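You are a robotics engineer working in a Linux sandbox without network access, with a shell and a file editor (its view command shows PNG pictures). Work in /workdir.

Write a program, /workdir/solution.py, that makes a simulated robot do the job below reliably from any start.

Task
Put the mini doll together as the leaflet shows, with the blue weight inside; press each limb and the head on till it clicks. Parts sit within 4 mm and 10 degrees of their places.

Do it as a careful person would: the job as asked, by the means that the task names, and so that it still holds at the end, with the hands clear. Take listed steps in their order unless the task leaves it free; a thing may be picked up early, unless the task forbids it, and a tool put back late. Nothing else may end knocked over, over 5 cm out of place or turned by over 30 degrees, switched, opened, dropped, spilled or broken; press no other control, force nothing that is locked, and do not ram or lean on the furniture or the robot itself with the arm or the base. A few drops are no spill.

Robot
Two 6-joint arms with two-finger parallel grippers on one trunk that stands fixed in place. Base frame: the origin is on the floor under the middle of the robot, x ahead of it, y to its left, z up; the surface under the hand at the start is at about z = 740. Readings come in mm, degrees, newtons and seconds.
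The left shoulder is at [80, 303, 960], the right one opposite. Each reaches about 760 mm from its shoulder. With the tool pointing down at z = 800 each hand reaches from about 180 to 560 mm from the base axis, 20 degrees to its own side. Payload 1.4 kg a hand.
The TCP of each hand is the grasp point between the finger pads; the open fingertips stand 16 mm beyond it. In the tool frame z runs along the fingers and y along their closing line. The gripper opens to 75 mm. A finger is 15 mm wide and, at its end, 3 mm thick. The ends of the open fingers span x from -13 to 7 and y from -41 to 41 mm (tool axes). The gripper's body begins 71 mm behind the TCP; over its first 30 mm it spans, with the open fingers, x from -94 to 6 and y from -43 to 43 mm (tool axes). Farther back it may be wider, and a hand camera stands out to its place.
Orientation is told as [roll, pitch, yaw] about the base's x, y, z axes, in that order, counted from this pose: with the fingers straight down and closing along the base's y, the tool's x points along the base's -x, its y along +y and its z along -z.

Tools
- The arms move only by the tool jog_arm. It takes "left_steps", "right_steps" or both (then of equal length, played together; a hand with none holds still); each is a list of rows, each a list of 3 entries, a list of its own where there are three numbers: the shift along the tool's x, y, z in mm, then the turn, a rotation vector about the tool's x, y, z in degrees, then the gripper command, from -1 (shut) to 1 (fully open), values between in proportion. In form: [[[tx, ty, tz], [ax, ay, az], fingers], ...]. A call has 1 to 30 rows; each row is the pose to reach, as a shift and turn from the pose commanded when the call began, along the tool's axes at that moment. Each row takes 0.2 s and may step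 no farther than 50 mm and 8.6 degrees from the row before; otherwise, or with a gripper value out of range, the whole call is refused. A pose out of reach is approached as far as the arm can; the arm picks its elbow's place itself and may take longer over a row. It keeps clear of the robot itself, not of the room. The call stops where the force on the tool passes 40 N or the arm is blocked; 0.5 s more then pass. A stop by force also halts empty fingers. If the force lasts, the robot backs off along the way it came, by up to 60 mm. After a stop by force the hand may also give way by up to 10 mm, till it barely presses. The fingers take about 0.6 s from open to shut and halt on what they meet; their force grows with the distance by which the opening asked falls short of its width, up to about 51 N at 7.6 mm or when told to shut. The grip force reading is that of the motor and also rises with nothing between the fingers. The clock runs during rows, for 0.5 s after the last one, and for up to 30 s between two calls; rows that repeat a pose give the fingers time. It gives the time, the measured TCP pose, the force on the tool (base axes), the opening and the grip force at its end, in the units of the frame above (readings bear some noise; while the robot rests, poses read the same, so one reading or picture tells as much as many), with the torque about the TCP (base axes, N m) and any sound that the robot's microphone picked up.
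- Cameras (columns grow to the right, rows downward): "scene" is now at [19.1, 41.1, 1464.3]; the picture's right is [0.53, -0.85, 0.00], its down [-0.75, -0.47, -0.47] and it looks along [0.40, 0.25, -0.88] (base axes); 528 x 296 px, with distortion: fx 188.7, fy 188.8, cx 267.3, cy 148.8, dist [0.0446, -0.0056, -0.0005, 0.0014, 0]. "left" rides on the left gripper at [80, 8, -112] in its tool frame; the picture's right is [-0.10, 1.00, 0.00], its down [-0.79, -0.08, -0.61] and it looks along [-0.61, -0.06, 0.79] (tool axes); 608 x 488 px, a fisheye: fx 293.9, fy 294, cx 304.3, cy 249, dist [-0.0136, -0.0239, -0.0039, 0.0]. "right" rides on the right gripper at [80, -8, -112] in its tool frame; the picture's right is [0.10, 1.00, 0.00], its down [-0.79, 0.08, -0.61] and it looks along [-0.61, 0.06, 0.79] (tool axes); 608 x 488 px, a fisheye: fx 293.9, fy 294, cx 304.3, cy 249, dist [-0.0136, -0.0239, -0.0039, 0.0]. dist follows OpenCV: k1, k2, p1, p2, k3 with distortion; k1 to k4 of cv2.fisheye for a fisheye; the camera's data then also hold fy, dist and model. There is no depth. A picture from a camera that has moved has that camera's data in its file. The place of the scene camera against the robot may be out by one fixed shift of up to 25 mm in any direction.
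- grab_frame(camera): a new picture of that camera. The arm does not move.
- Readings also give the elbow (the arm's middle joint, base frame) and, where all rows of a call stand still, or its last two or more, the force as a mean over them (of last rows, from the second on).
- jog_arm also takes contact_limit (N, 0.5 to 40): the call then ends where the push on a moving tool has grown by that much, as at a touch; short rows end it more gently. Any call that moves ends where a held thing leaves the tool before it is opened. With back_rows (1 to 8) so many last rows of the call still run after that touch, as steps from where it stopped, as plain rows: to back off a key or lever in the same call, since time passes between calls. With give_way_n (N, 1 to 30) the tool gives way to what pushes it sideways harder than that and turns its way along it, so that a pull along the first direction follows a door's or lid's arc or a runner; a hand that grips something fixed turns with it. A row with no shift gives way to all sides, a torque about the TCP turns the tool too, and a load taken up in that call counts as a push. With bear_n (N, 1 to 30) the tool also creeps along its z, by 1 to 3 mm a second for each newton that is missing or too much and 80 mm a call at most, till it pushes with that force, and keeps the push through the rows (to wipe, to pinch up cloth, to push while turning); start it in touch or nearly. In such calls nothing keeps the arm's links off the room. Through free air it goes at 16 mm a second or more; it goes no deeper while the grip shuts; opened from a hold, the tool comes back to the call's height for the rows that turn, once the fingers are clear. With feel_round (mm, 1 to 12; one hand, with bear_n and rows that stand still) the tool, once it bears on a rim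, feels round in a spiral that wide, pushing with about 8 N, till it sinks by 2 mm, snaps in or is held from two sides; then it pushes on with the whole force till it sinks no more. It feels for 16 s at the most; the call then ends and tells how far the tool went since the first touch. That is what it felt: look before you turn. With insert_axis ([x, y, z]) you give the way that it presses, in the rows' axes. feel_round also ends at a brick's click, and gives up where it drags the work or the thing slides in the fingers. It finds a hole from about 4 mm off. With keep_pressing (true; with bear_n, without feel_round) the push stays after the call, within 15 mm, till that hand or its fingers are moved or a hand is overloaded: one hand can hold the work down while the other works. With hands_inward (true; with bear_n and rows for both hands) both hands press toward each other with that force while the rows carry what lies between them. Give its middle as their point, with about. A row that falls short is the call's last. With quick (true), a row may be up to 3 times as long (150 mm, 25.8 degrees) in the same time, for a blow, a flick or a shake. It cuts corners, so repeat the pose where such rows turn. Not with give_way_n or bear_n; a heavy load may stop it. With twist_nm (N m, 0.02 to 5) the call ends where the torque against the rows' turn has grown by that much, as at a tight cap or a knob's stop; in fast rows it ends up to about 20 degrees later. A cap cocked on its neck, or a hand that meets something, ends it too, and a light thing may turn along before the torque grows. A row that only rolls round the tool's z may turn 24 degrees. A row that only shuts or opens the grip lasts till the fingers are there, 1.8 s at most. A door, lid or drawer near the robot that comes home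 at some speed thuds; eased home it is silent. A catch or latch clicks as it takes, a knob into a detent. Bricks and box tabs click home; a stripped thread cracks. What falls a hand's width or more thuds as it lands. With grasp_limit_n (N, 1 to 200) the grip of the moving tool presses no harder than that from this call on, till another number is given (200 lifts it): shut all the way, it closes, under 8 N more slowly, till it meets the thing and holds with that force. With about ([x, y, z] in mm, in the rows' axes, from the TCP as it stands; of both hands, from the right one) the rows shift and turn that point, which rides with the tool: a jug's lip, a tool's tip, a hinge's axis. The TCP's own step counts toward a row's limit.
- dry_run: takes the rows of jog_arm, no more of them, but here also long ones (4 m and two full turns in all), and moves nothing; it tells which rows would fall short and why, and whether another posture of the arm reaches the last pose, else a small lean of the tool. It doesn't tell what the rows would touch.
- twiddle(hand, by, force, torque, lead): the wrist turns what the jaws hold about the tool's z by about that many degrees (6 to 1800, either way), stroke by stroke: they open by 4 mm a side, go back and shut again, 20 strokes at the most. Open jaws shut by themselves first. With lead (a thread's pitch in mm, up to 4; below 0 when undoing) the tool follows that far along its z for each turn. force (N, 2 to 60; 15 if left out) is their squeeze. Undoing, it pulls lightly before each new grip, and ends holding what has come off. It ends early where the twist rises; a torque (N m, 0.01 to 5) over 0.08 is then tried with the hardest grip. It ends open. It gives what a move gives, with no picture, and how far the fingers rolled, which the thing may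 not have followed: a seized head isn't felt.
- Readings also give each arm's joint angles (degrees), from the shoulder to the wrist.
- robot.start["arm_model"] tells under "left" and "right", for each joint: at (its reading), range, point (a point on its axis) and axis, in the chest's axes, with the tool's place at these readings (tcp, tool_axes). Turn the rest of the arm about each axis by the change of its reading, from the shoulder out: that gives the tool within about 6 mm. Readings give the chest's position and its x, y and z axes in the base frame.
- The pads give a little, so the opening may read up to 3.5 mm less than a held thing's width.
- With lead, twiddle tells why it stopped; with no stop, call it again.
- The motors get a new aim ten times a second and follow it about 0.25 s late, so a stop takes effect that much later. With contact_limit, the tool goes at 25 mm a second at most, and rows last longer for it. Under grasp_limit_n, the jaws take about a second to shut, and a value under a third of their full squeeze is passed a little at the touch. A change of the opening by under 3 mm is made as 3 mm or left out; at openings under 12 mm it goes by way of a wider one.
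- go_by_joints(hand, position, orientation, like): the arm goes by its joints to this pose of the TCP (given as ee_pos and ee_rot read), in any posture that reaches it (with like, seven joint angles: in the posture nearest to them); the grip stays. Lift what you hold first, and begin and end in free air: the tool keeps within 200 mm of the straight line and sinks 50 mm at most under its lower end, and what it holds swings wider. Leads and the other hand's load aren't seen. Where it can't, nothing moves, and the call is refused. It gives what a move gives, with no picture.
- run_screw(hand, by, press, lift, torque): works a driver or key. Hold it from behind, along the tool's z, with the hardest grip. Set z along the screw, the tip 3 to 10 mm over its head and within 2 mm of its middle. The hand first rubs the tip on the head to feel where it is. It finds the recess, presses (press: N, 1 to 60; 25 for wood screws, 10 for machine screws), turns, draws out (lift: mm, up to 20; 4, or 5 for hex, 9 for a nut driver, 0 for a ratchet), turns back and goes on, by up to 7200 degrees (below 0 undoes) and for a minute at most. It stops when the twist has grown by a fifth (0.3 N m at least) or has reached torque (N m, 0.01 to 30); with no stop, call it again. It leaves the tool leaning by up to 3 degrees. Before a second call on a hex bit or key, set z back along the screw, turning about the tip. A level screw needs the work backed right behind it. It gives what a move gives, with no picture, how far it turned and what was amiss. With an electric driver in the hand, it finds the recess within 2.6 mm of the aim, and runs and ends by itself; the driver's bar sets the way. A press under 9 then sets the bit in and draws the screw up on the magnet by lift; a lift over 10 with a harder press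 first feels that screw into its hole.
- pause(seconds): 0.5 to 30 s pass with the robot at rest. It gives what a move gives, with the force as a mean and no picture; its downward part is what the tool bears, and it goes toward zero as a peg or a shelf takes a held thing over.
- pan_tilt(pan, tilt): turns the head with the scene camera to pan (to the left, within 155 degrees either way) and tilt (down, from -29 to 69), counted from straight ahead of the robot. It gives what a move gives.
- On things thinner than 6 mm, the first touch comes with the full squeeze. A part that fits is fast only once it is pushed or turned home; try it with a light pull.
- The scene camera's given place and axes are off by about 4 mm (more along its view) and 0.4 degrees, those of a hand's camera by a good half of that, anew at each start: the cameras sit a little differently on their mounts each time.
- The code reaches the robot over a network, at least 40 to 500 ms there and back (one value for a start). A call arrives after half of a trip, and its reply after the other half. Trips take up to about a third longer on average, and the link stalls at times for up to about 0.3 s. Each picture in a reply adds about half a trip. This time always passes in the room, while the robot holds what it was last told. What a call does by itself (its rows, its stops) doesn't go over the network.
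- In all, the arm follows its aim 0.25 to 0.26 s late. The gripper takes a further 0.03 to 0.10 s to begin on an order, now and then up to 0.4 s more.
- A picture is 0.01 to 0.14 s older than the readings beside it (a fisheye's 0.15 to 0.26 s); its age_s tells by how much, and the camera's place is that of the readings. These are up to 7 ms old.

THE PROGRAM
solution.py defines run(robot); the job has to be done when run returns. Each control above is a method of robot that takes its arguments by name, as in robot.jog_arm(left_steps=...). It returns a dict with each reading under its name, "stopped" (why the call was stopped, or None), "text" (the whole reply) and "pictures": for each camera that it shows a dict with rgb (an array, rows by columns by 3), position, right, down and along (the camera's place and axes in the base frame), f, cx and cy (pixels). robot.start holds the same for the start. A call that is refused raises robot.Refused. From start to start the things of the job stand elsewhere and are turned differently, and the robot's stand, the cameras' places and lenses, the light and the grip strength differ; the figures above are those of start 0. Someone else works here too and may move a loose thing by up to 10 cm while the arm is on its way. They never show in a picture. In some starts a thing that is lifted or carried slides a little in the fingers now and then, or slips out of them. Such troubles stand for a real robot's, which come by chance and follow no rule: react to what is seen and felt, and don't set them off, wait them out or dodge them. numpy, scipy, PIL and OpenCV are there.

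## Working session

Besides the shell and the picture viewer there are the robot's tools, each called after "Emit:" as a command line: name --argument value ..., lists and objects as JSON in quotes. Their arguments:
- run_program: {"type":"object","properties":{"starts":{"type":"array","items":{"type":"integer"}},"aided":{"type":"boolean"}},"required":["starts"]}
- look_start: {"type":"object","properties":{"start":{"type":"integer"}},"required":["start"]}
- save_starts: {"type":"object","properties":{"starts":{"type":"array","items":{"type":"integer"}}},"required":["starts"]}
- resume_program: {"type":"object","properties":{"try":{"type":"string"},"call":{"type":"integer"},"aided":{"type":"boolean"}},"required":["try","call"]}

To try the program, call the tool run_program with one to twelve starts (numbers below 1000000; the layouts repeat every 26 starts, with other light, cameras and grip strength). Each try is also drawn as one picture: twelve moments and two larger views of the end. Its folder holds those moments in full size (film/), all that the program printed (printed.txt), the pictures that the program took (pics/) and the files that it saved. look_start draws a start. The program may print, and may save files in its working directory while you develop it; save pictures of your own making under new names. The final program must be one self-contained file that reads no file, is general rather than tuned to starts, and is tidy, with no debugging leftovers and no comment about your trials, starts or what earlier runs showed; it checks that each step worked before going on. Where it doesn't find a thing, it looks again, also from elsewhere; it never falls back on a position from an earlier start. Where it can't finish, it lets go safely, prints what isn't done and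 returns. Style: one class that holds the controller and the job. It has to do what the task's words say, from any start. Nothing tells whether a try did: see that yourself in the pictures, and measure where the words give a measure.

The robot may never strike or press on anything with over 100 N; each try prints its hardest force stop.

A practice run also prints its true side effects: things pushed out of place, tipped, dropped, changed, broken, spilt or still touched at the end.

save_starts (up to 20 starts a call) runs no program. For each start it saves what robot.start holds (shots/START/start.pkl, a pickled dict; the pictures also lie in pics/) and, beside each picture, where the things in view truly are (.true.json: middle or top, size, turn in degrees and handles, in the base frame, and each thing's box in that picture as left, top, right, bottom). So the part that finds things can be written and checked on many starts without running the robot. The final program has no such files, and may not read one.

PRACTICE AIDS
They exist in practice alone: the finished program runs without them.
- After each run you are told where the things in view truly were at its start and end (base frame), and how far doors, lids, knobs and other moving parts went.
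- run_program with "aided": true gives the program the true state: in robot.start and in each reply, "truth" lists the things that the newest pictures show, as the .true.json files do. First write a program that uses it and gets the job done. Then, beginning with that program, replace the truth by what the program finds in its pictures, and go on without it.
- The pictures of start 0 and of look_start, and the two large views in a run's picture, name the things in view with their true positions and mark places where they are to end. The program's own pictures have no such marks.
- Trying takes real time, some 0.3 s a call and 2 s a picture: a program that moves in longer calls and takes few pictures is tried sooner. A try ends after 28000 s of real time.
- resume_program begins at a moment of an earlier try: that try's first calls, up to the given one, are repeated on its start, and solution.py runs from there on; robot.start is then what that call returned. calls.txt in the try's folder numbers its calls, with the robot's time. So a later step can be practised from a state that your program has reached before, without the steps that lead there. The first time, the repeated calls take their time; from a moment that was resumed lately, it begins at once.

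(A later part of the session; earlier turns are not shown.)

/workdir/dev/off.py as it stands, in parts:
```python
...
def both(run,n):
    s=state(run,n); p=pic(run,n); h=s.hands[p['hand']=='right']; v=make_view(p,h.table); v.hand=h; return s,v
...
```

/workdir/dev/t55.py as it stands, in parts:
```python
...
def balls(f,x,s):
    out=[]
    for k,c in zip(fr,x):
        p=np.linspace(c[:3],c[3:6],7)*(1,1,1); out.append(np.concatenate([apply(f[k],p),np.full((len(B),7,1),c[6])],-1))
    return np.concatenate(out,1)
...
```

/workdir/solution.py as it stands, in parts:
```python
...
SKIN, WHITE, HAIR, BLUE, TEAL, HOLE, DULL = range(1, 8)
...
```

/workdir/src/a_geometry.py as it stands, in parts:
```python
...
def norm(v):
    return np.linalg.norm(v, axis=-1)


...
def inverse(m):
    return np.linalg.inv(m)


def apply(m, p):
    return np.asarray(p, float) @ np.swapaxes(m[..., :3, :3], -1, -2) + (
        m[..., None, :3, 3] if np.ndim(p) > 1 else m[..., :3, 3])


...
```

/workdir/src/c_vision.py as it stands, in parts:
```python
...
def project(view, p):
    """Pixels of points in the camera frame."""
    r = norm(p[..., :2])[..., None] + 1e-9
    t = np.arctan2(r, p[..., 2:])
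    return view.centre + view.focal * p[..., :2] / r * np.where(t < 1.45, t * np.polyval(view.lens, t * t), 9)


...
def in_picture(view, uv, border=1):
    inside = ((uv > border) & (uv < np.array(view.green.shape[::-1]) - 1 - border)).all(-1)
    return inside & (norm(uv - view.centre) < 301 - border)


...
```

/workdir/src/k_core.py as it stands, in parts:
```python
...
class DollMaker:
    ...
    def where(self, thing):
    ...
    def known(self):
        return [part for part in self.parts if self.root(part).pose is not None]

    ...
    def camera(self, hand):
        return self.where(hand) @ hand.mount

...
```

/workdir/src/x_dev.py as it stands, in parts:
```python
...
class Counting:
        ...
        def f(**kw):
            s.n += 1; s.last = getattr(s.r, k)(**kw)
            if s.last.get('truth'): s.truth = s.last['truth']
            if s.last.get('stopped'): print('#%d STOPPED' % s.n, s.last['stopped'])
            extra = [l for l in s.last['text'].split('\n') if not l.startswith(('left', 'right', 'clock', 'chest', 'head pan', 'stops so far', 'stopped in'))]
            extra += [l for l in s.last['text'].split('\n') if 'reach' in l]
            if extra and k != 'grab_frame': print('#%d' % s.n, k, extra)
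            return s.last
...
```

```bash
cd /workdir/dev; export OMP_NUM_THREADS=1 OPENBLAS_NUM_THREADS=1; cat > r4.py <<'E'
from off import *
import glob
A=[];B=[]
for d in sorted(glob.glob('/workdir/runs/072_*')+glob.glob('/workdir/runs/069_*')):
    run=d.split('/')[-1]; ns=[int(f[-8:-4]) for f in sorted(glob.glob(d+'/dbg/*.pic'))][:12]; sh=[]; fl=[]
    for n in ns:
        s,v=both(run,n); table=v.hand.table
        r,g,b=cv2.split(cv2.GaussianBlur((v.rgb*(np.array([0.84,1,0.84])*table[1]/table)).astype(np.float32),(0,0),.7)); F=np.dstack([np.log((r+4)/(g+4)),np.log((b+4)/(g+4))])
        labels=ndimage.label(v.like[SKIN]>.5)[0]; size=np.bincount(labels.ravel()); used=set()
        for p in s.known():
            if p.model.colour!=SKIN or p.parent: continue
            m=apply(inverse(s.camera(v.hand))@s.where(p),p.model.balls[0,:3] if p.index else (0,0,70)); uv=project(v,m)
            if in_picture(v,uv,20) and uv[1]<230:
                k=labels[int(uv[1]),int(uv[0])]; used.add(k)
                if k and 200<size[k]<15000 and (size[k]<4*(p.model.radius*294/norm(m))**2): sh.append(F[labels==k])
        fl+=[F[:200][labels[:200]==k] for k in np.flatnonzero(size>6000) if k and k not in used]
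    sh=np.vstack(sh); fl=np.vstack(fl+[[0,-1]])
    print(run,*['%s %s |'%(np.percentile(sh@(1,c),[10,25,50]).round(2),np.percentile(fl@(1,c),[50,90]).round(2)) for c in (0.3,0.5)],np.median(sh,0).round(2),np.median(fl,0).round(2))
E
python3 r4.py; grep -c . ../tmp/fz0.txt; grep FAIL ../tmp/fz0.txt
```

```text
069_start220 [0.15 0.21 0.23] [-0.04 -0.01] | [0.09 0.14 0.16] [-0.11 -0.09] | [ 0.33 -0.34] [ 0.07 -0.37]
069_start221 [0.14 0.2  0.23] [-0.04 -0.02] | [0.08 0.13 0.16] [-0.12 -0.09] | [ 0.33 -0.34] [ 0.08 -0.4 ]
069_start222 [0.14 0.2  0.22] [-0.04 -0.02] | [0.08 0.13 0.15] [-0.11 -0.09] | [ 0.32 -0.34] [ 0.08 -0.38]
069_start223 [0.12 0.18 0.2 ] [-0.05 -0.03] | [0.05 0.11 0.13] [-0.13 -0.11] | [ 0.31 -0.35] [ 0.07 -0.39]
069_start224 [0.15 0.2  0.23] [-0.03 -0.01] | [0.08 0.14 0.16] [-0.1  -0.09] | [ 0.33 -0.34] [ 0.08 -0.38]
069_start225 [0.12 0.19 0.21] [-0.04 -0.02] | [0.05 0.11 0.13] [-0.12 -0.1 ] | [ 0.32 -0.37] [ 0.08 -0.4 ]
069_start226 [0.15 0.21 0.23] [-0.03 -0.02] | [0.08 0.13 0.16] [-0.11 -0.09] | [ 0.33 -0.35] [ 0.08 -0.38]
069_start227 [0.12 0.18 0.2 ] [-0.05 -0.03] | [0.05 0.11 0.13] [-0.12 -0.1 ] | [ 0.31 -0.35] [ 0.07 -0.38]
069_start228 [0.14 0.2  0.22] [-0.04 -0.03] | [0.08 0.13 0.15] [-0.12 -0.1 ] | [ 0.33 -0.34] [ 0.07 -0.37]
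069_start229 [0.11 0.18 0.2 ] [-0.05 -0.03] | [0.05 0.11 0.13] [-0.13 -0.11] | [ 0.3  -0.35] [ 0.07 -0.39]
069_start230 [0.15 0.21 0.23] [-0.03 -0.01] | [0.09 0.14 0.17] [-0.11 -0.08] | [ 0.33 -0.33] [ 0.08 -0.37]
069_start231 [0.15 0.19 0.22] [-0.02 -0.  ] | [0.07 0.11 0.15] [-0.09 -0.07] | [ 0.32 -0.34] [ 0.09 -0.36]
072_start240 [0.13 0.21 0.23] [-0.03 -0.01] | [0.07 0.14 0.17] [-0.1  -0.09] | [ 0.33 -0.33] [ 0.08 -0.37]
072_start241 [0.14 0.19 0.21] [-0.04 -0.02] | [0.07 0.12 0.14] [-0.12 -0.1 ] | [ 0.33 -0.36] [ 0.08 -0.39]
072_start242 [0.14 0.21 0.24] [-0.03 -0.01] | [0.08 0.13 0.17] [-0.1  -0.08] | [ 0.35 -0.35] [ 0.09 -0.37]
072_start243 [0.12 0.18 0.19] [-0.05 -0.04] | [0.06 0.1  0.12] [-0.14 -0.11] | [ 0.3  -0.37] [ 0.07 -0.4 ]
072_start244 [0.14 0.2  0.22] [-0.05 -0.02] | [0.07 0.13 0.15] [-0.12 -0.1 ] | [ 0.33 -0.34] [ 0.07 -0.38]
072_start245 [0.14 0.19 0.22] [-0.04 -0.03] | [0.08 0.12 0.14] [-0.12 -0.1 ] | [ 0.33 -0.37] [ 0.08 -0.39]
072_start246 [0.14 0.2  0.21] [-0.03 -0.02] | [0.08 0.12 0.14] [-0.11 -0.09] | [ 0.33 -0.36] [ 0.08 -0.37]
072_start247 [0.16 0.22 0.24] [-0.02 -0.  ] | [0.09 0.15 0.17] [-0.1  -0.07] | [ 0.34 -0.34] [ 0.1  -0.39]
072_start248 [0.15 0.2  0.22] [-0.02 -0.01] | [0.08 0.13 0.15] [-0.1  -0.08] | [ 0.33 -0.36] [ 0.09 -0.39]
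072_start249 [0.11 0.17 0.19] [-0.05 -0.04] | [0.04 0.09 0.12] [-0.13 -0.11] | [ 0.3  -0.36] [ 0.06 -0.38]
072_start250 [0.14 0.21 0.23] [-0.03 -0.01] | [0.08 0.14 0.16] [-0.1  -0.08] | [ 0.33 -0.34] [ 0.08 -0.37]
072_start251 [0.13 0.19 0.21] [-0.04 -0.02] | [0.05 0.11 0.14] [-0.12 -0.1 ] | [ 0.33 -0.37] [ 0.08 -0.4 ]
12
```

```bash
cd /workdir; ls; ls src; wc -l src/*.py | tail -20; cat tmp/fz0.txt | tail -130; ps aux | grep python | head
```

```text
__pycache__
build.sh
dbg
dev
old
pics
resume.sh
runs
shots
solution.py
src
start0
tmp
a_geometry.py
b_models.py
c_vision.py
d_plan.py
e12.py
e9.py
k_core.py
l_room.py
m_plan.py
n_skills.py
o_run.py
x_dev.py
x_e.py
x_s.py
x_sab.py
x_soo.py
z_blob.py
   219 src/a_geometry.py
   211 src/b_models.py
   320 src/c_vision.py
   195 src/d_plan.py
    37 src/e12.py
    74 src/e9.py
   532 src/k_core.py
   240 src/l_room.py
   323 src/m_plan.py
   298 src/n_skills.py
    94 src/o_run.py
   123 src/x_dev.py
    16 src/x_e.py
    16 src/x_s.py
    37 src/x_sab.py
    37 src/x_soo.py
     3 src/z_blob.py
  2775 total
ok   1 L11 soother~ at 367,122 gap 167 1s sb1 
ok   0 L21 soother at 525,-24 gap 108 1s sb1 
ok   2 L21 right arm at 591,159 gap 24 2s sb1  L:rarm(44)>664,189,136
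ok   3 L20 soother at 327,-92 gap 53 2s sb1 
ok   4 L18 head at 576,-45 gap 47 1s sb1 
ok   5 L17 right arm~ at 535,52 gap 12 2s sb1  R:larm(40)>522,-81,-108
ok   7 L24 leg~ at 509,75 gap 4 26s sb1  R:larm(24)>487,-17,-115 R:leg(48)>433,61,3 R:leg(56)>521,-95,-92
ok   6 L11 weight~ at 377,49 gap 49 28s sb1  L:weight(48)>500,12,-102
ok   8 L18 right arm~ at 537,253 gap 93 3s sb1  L:rarm(8)>571,256,118
ok   9 L10 right arm at 717,313 gap 74 2s sb4  [no way to move the right arm] DRAG:right arm L:rarm(40) CLOSE3[l 11/14 room3 right arm68 arms526]>538,333,-98 CLOSE-7[l 0/41 room9 head76 arms526] LIMIT-2
ok   11 L3 torso at 437,182 gap 140 16s sb1  L:torso(24)>426,102,162 L:leg(-8)>280,-102,97
ok   10 L20 torso at 388,264 gap 92 25s sb1  L:torso(24)>456,171,176
ok   12 L15 leg~ at 660,63 gap 1 46s sb5  [no way to move the leg] DRAG:leg L:leg(52)>469,-32,123 L:torso(24)>538,139,175 R:leg(56)>484,-50,-85
ok   14 L3 right arm at 385,6 gap 75 3s sb1  R:rarm(24)>374,-1,-170
ok   15 L23 soother~ at 394,96 gap 47 5s sb1  L:torso(24)>522,124,105
ok   16 L13 right arm at 638,87 gap 106 0s sb1 
ok   17 L19 leg~ at 512,-109 gap 34 0s sb1 
ok   13 L23 weight~ at 483,126 gap 37 50s sb1  L:torso(24)>460,-49,160 R:weight(52)>427,39,-44
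ok   19 L14 soother~ at 641,-171 gap 90 4s sb1  R:torso(24)>478,-180,-92
agent    22866  0.0  0.0   7696  3200 ?        S    21:25   0:00 timeout 1500 python3 fz.py 0 120
agent    22918  0.0  0.0   4320  2664 ?        S    21:27   0:00 grep python
```

```bash
cd /workdir; cat src/a_geometry.py src/b_models.py
```

```text
"""Puts the mini doll together: weight, legs, arms, head and soother.

Millimetres, degrees and newtons throughout. A pose is a 4 x 4 matrix, a twist
is a shift followed by a rotation vector.
"""
from types import SimpleNamespace

import cv2
import numpy as np
from scipy import ndimage
from scipy.interpolate import PchipInterpolator
from scipy.spatial import ConvexHull

RAD = np.pi / 180
TABLE = 740.0
UP = np.array([0.0, 0.0, 1.0])


class Record(SimpleNamespace):
    """Plain data that equals only itself."""
    __eq__, __ne__, __hash__ = object.__eq__, object.__ne__, object.__hash__


# ------------------------------------------------------------------ geometry

def norm(v):
    return np.linalg.norm(v, axis=-1)


def unit(v):
    return np.asarray(v, float) / (norm(v)[..., None] + 1e-12)


def wrap(angle):
    return (angle + 180) % 360 - 180


def azimuth(v):
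    return np.arctan2(v[..., 1], v[..., 0]) / RAD


def turn(axis, angle):
    """Pose(s) of a rotation about the x (0), y (1) or z (2) axis."""
    angle = np.asarray(angle, float) * RAD
    i, j = (axis + 1) % 3, (axis + 2) % 3
    m = np.zeros(angle.shape + (4, 4))
    m[..., axis, axis] = m[..., 3, 3] = 1
    m[..., i, i] = m[..., j, j] = np.cos(angle)
    m[..., j, i] = np.sin(angle)
    m[..., i, j] = -np.sin(angle)
    return m


def shift(*p):
    """Pose(s) of a shift, given as one vector or as x, y, z."""
    p = np.asarray(p[0], float) if len(p) == 1 else np.stack(np.broadcast_arrays(*p), -1)
    m = np.zeros(p.shape[:-1] + (4, 4)) + np.eye(4)
    m[..., :3, 3] = p
    return m


def raised(m, height):
    return shift(0, 0, height) @ m


def inverse(m):
    return np.linalg.inv(m)


def apply(m, p):
    return np.asarray(p, float) @ np.swapaxes(m[..., :3, :3], -1, -2) + (
        m[..., None, :3, 3] if np.ndim(p) > 1 else m[..., :3, 3])


def moved_balls(m, balls):
    """Balls, as rows of x, y, z and radius, at the pose(s) m."""
    centres = apply(m, balls[..., :3])
    return np.concatenate([centres, np.broadcast_to(balls[..., 3:], centres.shape[:-1] + (1,))], -1)


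def pose_of(twist):
    m = shift(twist[:3])
    m[:3, :3] = cv2.Rodrigues(np.asarray(twist[3:], float) * RAD)[0]
    return m


def twist_of(m):
    return np.r_[m[:3, 3], cv2.Rodrigues(m[:3, :3].copy())[0].ravel() / RAD]


def about(centre, twist):
    """Pose that shifts a point and turns about it."""
    return shift(centre) @ pose_of(twist) @ shift(-np.asarray(centre))


def twist_about(centre, m):
    return twist_of(shift(-np.asarray(centre)) @ m @ shift(centre))


def adjoint(m):
    """Takes twists from the frame m to the frame in which m is given."""
    a = np.zeros((6, 6))
    a[:3, :3] = a[3:, 3:] = m[:3, :3]
    a[:3, 3:] = np.cross(m[:3, 3], m[:3, :3].T).T * RAD
    return a


def between(a, b, n):
    """n poses on the straight way from a to b, ending at b."""
    step = twist_of(inverse(a) @ b)
    return np.array([a @ pose_of(step * k / n) for k in range(1, n + 1)])


# ------------------------------------------------------------------ the arms

SIDE = {"left": 1, "right": -1}
DOWN = np.diag([-1.0, 1.0, -1.0, 1.0])
JOINT_LOW = np.array([-148, -88, 33, -88, 2, -118.0])
JOINT_HIGH = np.array([173, 118, 175, 88, 178, 118.0])
STIFFNESS = np.array([80, 80, 80, 10, 10, 10.0]) * RAD     # N m per degree
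DEAD_BAND = np.array([0.25, 0.5, 0.45, 0.35, 0.42, 0.33])     # lag of a joint by friction
WRIST_TO_TCP = np.array([44, 0, 166.3])
LEVER = np.array([4.19, 0, -0.3])     # the readings make up by so many mm for a degree of error in the wrist's pitch
OPEN, FAR, REACH = 75.0, 540.0, 760.0
FINGERS, HAND = 44, 69                                     # so many balls cover the fingers, and the whole hand
STAND = np.array([[-300, -428, 800], [165, 428, 872.0]])   # the plate that carries the arms


def tool_pose(point, tilt, heading):
    """Fingers down, tilted towards the heading, closing level across it."""
    return shift(point) @ turn(2, heading) @ turn(1, -np.asarray(tilt)) @ DOWN


def links(hand, q):
    """Frames of the six joints and of the tool."""
    s, q = SIDE[hand], np.moveaxis(np.asarray(q, float), -1, 0)
    frames = [shift(60, 300 * s, 960) @ turn(2, -s * q[0])]
    for step in (shift(20, 0, 0) @ turn(1, q[1]), shift(0, 0, 264) @ turn(1, q[2] - 90),
                 shift(245, 0, 60) @ turn(1, q[3] - 90),
                 shift(0, 0, -74) @ turn(0, s * (q[4] - 90)), turn(2, s * q[5]),
                 DOWN @ shift(WRIST_TO_TCP)):
        frames.append(frames[-1] @ step)
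    return frames


def forward(hand, q):
    return links(hand, q)[-1]


def joint_twists(hand, q):
    """Twist about the base's origin of a degree of each joint, as columns."""
    s = SIDE[hand]
    frames = links(hand, q)
    axes = np.array([f[:3, i] * sign for f, i, sign in
                     zip(frames, (2, 1, 1, 1, 0, 2), (-s, 1, 1, 1, s, s))])
    points = np.array([f[:3, 3] for f in frames[:6]])
    return np.hstack([np.cross(points, axes) * RAD, axes]).T


def backward(hand, tool):
    """Joint angles for the tool pose(s); out of reach, the elbow comes out below its limit."""
    s = SIDE[hand]
    wrist = apply(tool, -WRIST_TO_TCP) - [60, 300 * s, 960]
    swing = azimuth(wrist)
    r = turn(2, -swing) @ tool @ DOWN
    pitch = np.arctan2(r[..., 0, 2], r[..., 2, 2])
    x = np.hypot(wrist[..., 0], wrist[..., 1]) + 74 * np.sin(pitch) - 20
    z = wrist[..., 2] + 74 * np.cos(pitch)
    upper, lower = 264, np.hypot(245, 60)
    bend = np.arccos(np.clip((x * x + z * z - upper ** 2 - lower ** 2) / (2 * upper * lower), -1, 1))
    q2 = (np.arctan2(x, z) - np.arctan2(lower * np.sin(bend), upper + lower * np.cos(bend))) / RAD
    q3 = (bend + np.arctan2(60, 245)) / RAD
    return np.stack([-s * swing, q2, q3, wrap(pitch / RAD - q2 - q3 + 180),
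                     90 - s * np.arcsin(np.clip(r[..., 1, 2], -1, 1)) / RAD,
                     s * np.arctan2(r[..., 1, 0], r[..., 1, 1]) / RAD], -1)


def joint_drift(hand, q, way):
    """Change of the joints that would shift the tool by way, if all stayed linear; it is damped at full stretch."""
    q = np.clip(q, (-170, -90, 19, -120, 15, -170), (175, 130, 180, 120, 165, 170))
    q[..., 2] += 24 / (q[..., 2] - 13.8)
    return 100 * (backward(hand, shift(way / 100) @ forward(hand, q)) - q)


def joint_margin(q):
    return np.minimum(q - JOINT_LOW, JOINT_HIGH - q).min(-1)


def hand_balls(opening):
    """Balls (x, y, z, radius) in the tool frame that cover the hand; the fingers come first."""
    finger = [(4, 1.5, 12.5, 3.6), (3, 2, 7, 4.2), (-2, 2, 7, 4.2), (2.5, 2.5, 0, 4.8), (-6, 2.5, 0, 5.5),
              (2, 3, -9, 5.5), (-6, 3, -9, 6), (-14, 3, -9, 6), (1, 4.5, -20, 7), (-11, 4.5, -20, 7.5),
              (-22, 4, -20, 7), (-1, 7, -33, 9), (-17, 7, -33, 10), (-33, 6, -33, 9), (-3, 11, -50, 12),
              (-24, 11, -50, 13), (-46, 9, -48, 11), (-66, 9, -56, 10), (-86, 9, -62, 10),
              (-4, 11, -65, 11), (-26, 11, -65, 12), (-48, 11, -65, 12)]
    balls = [(x, s * (y + opening / 2), z, r) for s in (1, -1) for x, y, z, r in finger]
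    balls += [(x, y, -80, 16) for x in (-8, -32, -56, -80) for y in (-32, -11, 11, 32)]
    balls += [(-44, 0, z, 33) for z in (-105, -135, -165)] + [(-85, 0, -103, 24)]
    balls += [(83, 0, -116, 22), (58, 0, -122, 11), (38, 0, -124, 11), (16, 0, -126, 12), (-4, 0, -128, 12)]
    return np.array(balls, float)


def arm_balls(hand, q):
    """Balls that cover the upper arm and the forearm."""
    joints = np.stack([frame[..., :3, 3] for frame in links(hand, q)[1:5]], -2)
    blend = np.array([np.interp(np.r_[0:2.01:0.25, 3], range(4), row) for row in np.eye(4)]).T
    centres = blend @ joints
    return np.concatenate([centres, np.full(centres.shape[:-1] + (1,), 42.0)], -1)


def hand_hulls(opening):
    """Planes of the convex pieces of the hand that can hide things, in the tool frame."""
    pieces = [[(x, y, z) for x in (-94, 8) for y in (-50, 50) for z in (-57, -95)],
              [(x, y, z) for x in (-80, -12) for y in (-32, 32) for z in (-95, -230)],
              [(x, y, z) for x in (-20, 72) for y in (-10, 10) for z in (-115, -135)]]
    edge = [(8.5, 17.5, 4), (-2, 17.5, 4), (8.5, -10, 9), (8.5, -57, 25), (-68, -57, 22)]
    for s in (1, -1):
        pieces.append([(x, s * (opening / 2 + y), z) for x, z, thick in edge for y in (-1, thick)])
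    return [ConvexHull(p).equations for p in pieces]


# ------------------------------------------------------- shapes of the parts
# The torso, head, weight and soother stand on their origin, with x to the doll's
# front. A limb has its origin in the mouth of its socket, x away from the torso.

SKIN, WHITE, HAIR, BLUE, TEAL, HOLE, DULL, RUDDY = range(1, 9)
VOXEL = 0.7


def smooth(rows, n):
    k = np.arange(len(rows))
    return PchipInterpolator(k, np.asarray(rows, float))(np.linspace(0, k[-1], n * k[-1] + 1))


def loft(centres, u, v, n):
    """Closed grid of points through rings with these centres and half axes."""
    a = np.arange(n)[:, None] * 2 * np.pi / n
    grid = centres[:, None] + (1 + (np.pi / n) ** 2 / 3) * (np.cos(a) * u[:, None] + np.sin(a) * v[:, None])
    ends = [centres[i] + (grid[i] - centres[i]) * 0.01 for i in (0, -1)]
    return np.concatenate([ends[0][None], grid, ends[1][None]])


def lathe(rows, n):
    """Rings about z from rows of z, half x[, half y[, centre x]]."""
    rows = np.asarray(rows, float).T
    zero = 0 * rows[0]
    return loft(np.c_[rows[3] if len(rows) > 3 else zero, zero, rows[0]],
                np.c_[rows[1], zero, zero], np.c_[zero, rows[min(2, len(rows) - 1)], zero], n)


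def egg(centre, radii, n=20):
    a = np.linspace(0.12, np.pi - 0.12, n // 2 + 1)
    return lathe(np.c_[-np.cos(a), np.sin(a)], n) * radii + centre


def stud(seat, radius):
    """A flat boss with its white peg."""
    rows = [(-10, radius), (-5, radius), (-2.5, radius), (-0.6, radius), (0, radius - 0.6),
            (0, 4.62), (2.4, 4.6), (4.8, 4.6), (7.1, 3.3)]
    return apply(seat @ turn(1, 90), lathe(rows, 28)), [SKIN] * 6 + [WHITE] * 4


HIP = {s: shift(24.55, 15.8 * s, 14.8) @ turn(2, 22.25 * s) for s in (1, -1)}
SHOULDER = {s: shift(2.94, 28.15 * s, 67.9) @ turn(2, 76.64 * s) for s in (1, -1)}


def torso_shape():
    nappy = smooth([(2, 22.83, 25.82), (9.9, 24.13, 27.95), (17.9, 24.79, 28.53),
                    (26.8, 25.75, 29.13), (35.68, 24.98, 28.96)], 3)
    chest = smooth([(35.98, 24.73, 28.31), (44.7, 24.11, 28.04), (55.6, 23.45, 27.19),
                    (66.5, 22.52, 26.55), (74.5, 21.98, 24.87), (80.4, 21.29, 22.99),
                    (85.4, 18.1, 18.48), (88.4, 16.29, 16.03)], 3)
    neck = [(91.4, 13.73, 13.73), (94.3, 13.73, 13.73), (95.3, 12.22, 12.22), (95.3, 11.13, 11.13)]
    body = lathe(np.vstack([nappy, chest, neck]), 72)
    colours = [SKIN] + [WHITE] * len(nappy) + [SKIN] * (len(chest) + 3) + [HOLE]
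    return ([(body, colours)] + [stud(seat, 12.24) for seat in HIP.values()]
            + [stud(seat, 10.26) for seat in SHOULDER.values()])


def leg_shape():
    rows = smooth([(0, 13.50, 13.62, 0), (6.90, 13.74, 13.82, 0), (14.71, 13.92, 13.83, -0.11),
                   (23.56, 13.63, 13.64, -0.14), (32.41, 12.20, 12.36, -0.80), (41.27, 11.16, 11.18, -2.11),
                   (49.19, 10.59, 10.64, -3), (57, 9.27, 9.35, -3.87), (64.91, 8.02, 8.02, -4.92),
                   (72.84, 7.09, 7.32, -5.84)], 4)
    shank = apply(turn(1, 90) @ turn(2, 180), lathe(np.vstack([(0, 4.80, 4.80, 0), rows]), 40))
    return [(shank, [HOLE] + [SKIN] * (len(rows) + 1)),
            (egg((74.51, 0, 3.28), (6.06, 8.77, 16.96), 56), SKIN),
            (egg((75.12, 0, 15.89), (2.97, 8.42, 3.89), 28), SKIN)]


def arm_shape(side):
    rows = smooth([(0, 0, 0, 10.65, 10.68, 0), (7.25, 0, 0, 10.73, 10.82, 0),
                   (14.49, -0.09, 0.04, 10.97, 10.87, 2), (21.74, 0.67, 0.07, 10.52, 10.46, 12),
                   (29.2, 3.01, 0.11, 10.12, 9.94, 40), (29.61, 6.16, 0.24, 9.83, 9.68, 68),
                   (32.79, 18.63, 0.59, 8.42, 8.25, 78), (35.37, 27.95, 0.86, 7.46, 7.16, 80),
                   (36.46, 36.23, 1.29, 6.94, 6.67, 80), (36.36, 41.49, 1.44, 7.05, 8.04, 80)], 4)
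    rows = np.vstack([(0, 0, 0, 4.8, 4.8, 0), rows])
    bend, zero = rows[:, 5] * RAD, 0 * rows[:, 0]
    limb = loft(rows[:, :3], np.c_[-np.sin(bend), np.cos(bend), zero] * rows[:, 3:4],
                np.c_[zero, zero, rows[:, 4]], 36)
    pieces = [(limb, [HOLE] + [SKIN] * len(rows)),
              (egg((36.41, 41.98, 1.39), (7.03, 8.98, 7.89)), SKIN),
              (egg((36.15, 48.15, 1.68), (5.22, 2.28, 9.05)), SKIN),
              (egg((31.09, 44.75, 2.11), (3.77, 2.57, 5.21)), SKIN)]
    return [(grid * [1, -side, 1], colour) for grid, colour in pieces]


def head_shape():
    ball = egg((0, 0, 0), (1, 1, 1), 72)
    x, y, z = np.moveaxis(ball, 2, 0)
    bulge = -0.16 * x * z - 0.55 * z * (1 - z * z) - 0.08 * x * y * y + 0.6 * z * y * y
    skull = ball * ((29.93, 27.18, 30.61) + bulge[..., None]) + (1.12, 0, 36.43)
    pieces = [(lathe(np.c_[[0, 4, 8, 12, 17], np.linspace(17.72, 18.6, 5)], 48), SKIN), (skull, HAIR),
              (egg((9.14, 0, 22.37), (20.44, 22.37, 20.6), 48), SKIN),
              (egg((17.79, 0, 10.72), (6.76, 8.56, 8.96), 24), SKIN),
              (egg((28.52, 0, 27.36), (5.27, 4.53, 3.39), 16), SKIN),
              (egg((32.08, 0, 17.85), (2.96, 4.81, 2.63), 16), SKIN)]
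    for s in (1, -1):
        pieces += [(egg((16.36, 10.66 * s, 21.24), (11.3, 10.26, 11.69), 24), SKIN),
                   (egg((0, 27 * s, 29.83), (4.78, 3.17, 7.06), 24), SKIN)]
    return pieces


def weight_shape():
    return [(lathe([(0, 9.4)] + [(z, 10.35) for z in np.linspace(1, 79.9, 21)] + [(80.9, 9.4)], 36), BLUE)]


def soother_shape():
    rows = [(0, 9.9), (0.6, 10.5), (2.3, 10.5), (2.9, 9.9), (3.1, 5.8), (8, 5.8), (13.6, 5.7), (15, 4.3)]
    return [(lathe(rows, 48), [DULL] * 2 + [TEAL] * 7)]


def mesh_edges(grid, colours):
    """Per edge: middle, the normals and colours of its two faces, length, way across it."""
    beside = np.roll(grid, -1, 1)
    normal = unit(np.cross(beside[1:] - grid[:-1], grid[1:] - beside[:-1]))
    centre = (grid[1:] + grid[:-1] + beside[1:] + beside[:-1]) / 4
    normal *= np.sign(((centre - centre.mean((0, 1))) * normal).sum())
    along = [(grid[1:] + grid[:-1]) / 2, np.roll(normal, 1, 1), normal, colours, colours,
             norm(grid[1:] - grid[:-1]), centre - np.roll(centre, 1, 1)]
    around = [(grid + beside)[1:-1] / 2, normal[:-1], normal[1:], colours[:-1], colours[1:],
              norm(beside - grid)[1:-1], centre[1:] - centre[:-1]]
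    return [np.concatenate([x.reshape(-1, *x.shape[2:]) for x in pair]) for pair in zip(along, around)]


def fill_voxels(model, grid, colours):
    points, labels = [], []
    closed = np.concatenate([grid, grid[:, :1]], 1)
    for a, b, colour in zip(closed, closed[1:], colours[:, 0]):
        band = np.linspace(a, b, int(norm(b - a).max() / VOXEL * 2) + 2)
        steps = int(norm(np.diff(band, axis=1)).max() / VOXEL * 2) + 2
        points.append(np.linspace(band[:, :-1], band[:, 1:], steps).reshape(-1, 3))
        labels.append(np.full(len(points[-1]), colour))
    index = ((np.concatenate(points) - model.corner) / VOXEL).astype(int)
    low, high = index.min(0) - 1, index.max(0) + 2
    piece = np.zeros(high - low, np.uint8)
    piece[tuple((index - low).T)] = np.concatenate(labels)
    piece[ndimage.binary_fill_holes(piece > 0) & (piece == 0)] = np.bincount(colours.ravel()).argmax()
    room = model.voxels[tuple(map(slice, low, high))]
    room[room == 0] = piece[room == 0]


def build_model(pieces, balls):
    """Edges for the outline, voxels for what a part hides, balls for keeping clear of it."""
    pieces = [(grid, np.broadcast_to(np.reshape(colour, (-1, 1)), (len(grid) - 1, grid.shape[1])))
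              for grid, colour in pieces]
    columns = [np.concatenate(c) for c in zip(*[mesh_edges(*piece) for piece in pieces])]
    model = Record(**dict(zip(("point", "normal1", "normal2", "colour1", "colour2", "length", "across"), columns)))
    low, high = model.point.min(0), model.point.max(0)
    model.middle, model.corner = (low + high) / 2, low - 3
    model.radius = norm(model.point - model.middle).max() + 1
    model.voxels = np.zeros(np.ceil((high - low + 6) / VOXEL).astype(int), np.uint8)
    for piece in pieces:
        fill_voxels(model, *piece)
    model.balls = np.array(balls, float)
    solid = model.voxels > 0
    shell = np.random.default_rng(0).permutation(np.argwhere(solid & ~ndimage.binary_erosion(solid)))[:3500]
    model.cloud, model.cloud_colour = model.corner + VOXEL * (shell + 0.5), model.voxels[tuple(shell.T)]
    model.cloud_normal = -unit(np.stack(np.gradient(ndimage.gaussian_filter(solid * 1.0, 1.5)), -1)[tuple(shell.T)])
    model.hull = model.point[ConvexHull(model.point).vertices]
    model.colour = {BLUE: BLUE, TEAL: TEAL}.get(model.colour1[-1], SKIN)
    return model


def build_models():
    pegs = [(*apply(seat, (2, 0, 0)), 6) for seat in (*HIP.values(), *SHOULDER.values())]
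    models = {
        "torso": build_model(torso_shape(), [(0, y, z, r) for y in (-4, 4) for z, r in
                                             ((14, 25), (30, 26), (50, 24), (68, 22))] + [(0, 0, 85, 16)] + pegs),
        "leg": build_model(leg_shape(), [(6, 0, 0, 14), (21, 0, 0, 14), (36, 0, -1, 12), (49, 0, -3, 11),
                                         (61, 0, -4, 9), (73, 0, -4, 9), (74, 0, 11, 9)]),
        "head": build_model(head_shape(), [(1, 0, 36, 31), (0, 0, 8, 19), (16, 0, 20, 19)]),
        "weight": build_model(weight_shape(), [(0, 0, z, 11.5) for z in np.linspace(7, 74, 6)]),
        "soother": build_model(soother_shape(), [(0, 0, 2, 10), (0, 0, 10, 5.5)])}
    head = models["head"]
    head.cloud_colour[head.cloud @ [-0.62, 0, 0.78] < 24] = SKIN
    for name, s in SIDE.items():
        models[name + " arm"] = build_model(arm_shape(s), [
            (5, 0, 0, 11), (16, 0, 0, 11), (28, -3 * s, 0, 10.5), (32, -16 * s, 0, 9),
            (35, -29 * s, 1, 8), (36, -42 * s, 1, 9)])
    for kind, model in models.items():
        model.up, model.long = REST[kind][2, :3], 0 if kind in LIMBS else 2
    return models


ROUND, LIMBS = ("weight", "soother"), ("leg", "left arm", "right arm")
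REST = {"torso": np.eye(4), "head": np.eye(4), "weight": np.eye(4), "soother": np.eye(4), "leg": shift(0, 0, 13.6),
        **{name + " arm": shift(0, 0, 12.4) @ turn(1, 3.5) @ turn(0, 3.4 * s) for name, s in SIDE.items()}}
SPINS = turn(2, np.arange(0, 360, 15))
FALLEN = {"torso": turn(1, 94) @ SPINS, "head": turn(1, 97) @ SPINS, "weight": turn(1, [90]), "soother": turn(1, [113]),
          "leg": np.vstack([turn(1, 4) @ turn(0, [-90, -45, 45, 90]), turn(1, [-90])]),
          **{name + " arm": turn(1, [180, 58, 90, 122, -90]) @ turn(2, s * np.array([0, -7, -7, -7, -39]))
             for name, s in SIDE.items()}}


def ways_to_lie(kind, model, any_way):
    """Poses on a floor at z = 0, turned all round: as the part usually lies, and as it may after a fall."""
    usual = turn(2, np.arange(0, 360, 360 if kind in ROUND else 10)) @ REST[kind]
    fallen = raised(FALLEN[kind], -apply(FALLEN[kind], model.hull)[..., 2].min(1))
    fallen = (turn(2, np.arange(0, 360, 12))[:, None] @ fallen).reshape(-1, 4, 4)
    return np.vstack([usual, fallen]) if any_way else usual


def way_of(model, pose):
    """How a part lies on the table, as a pose over the origin of a floor at z = 0."""
    return shift(*-apply(pose, model.middle)[:2], -TABLE) @ pose


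def lies_as_usual(kind, pose):
    return pose[2, :3] @ REST[kind][2, :3] > np.cos(22 * RAD)
```

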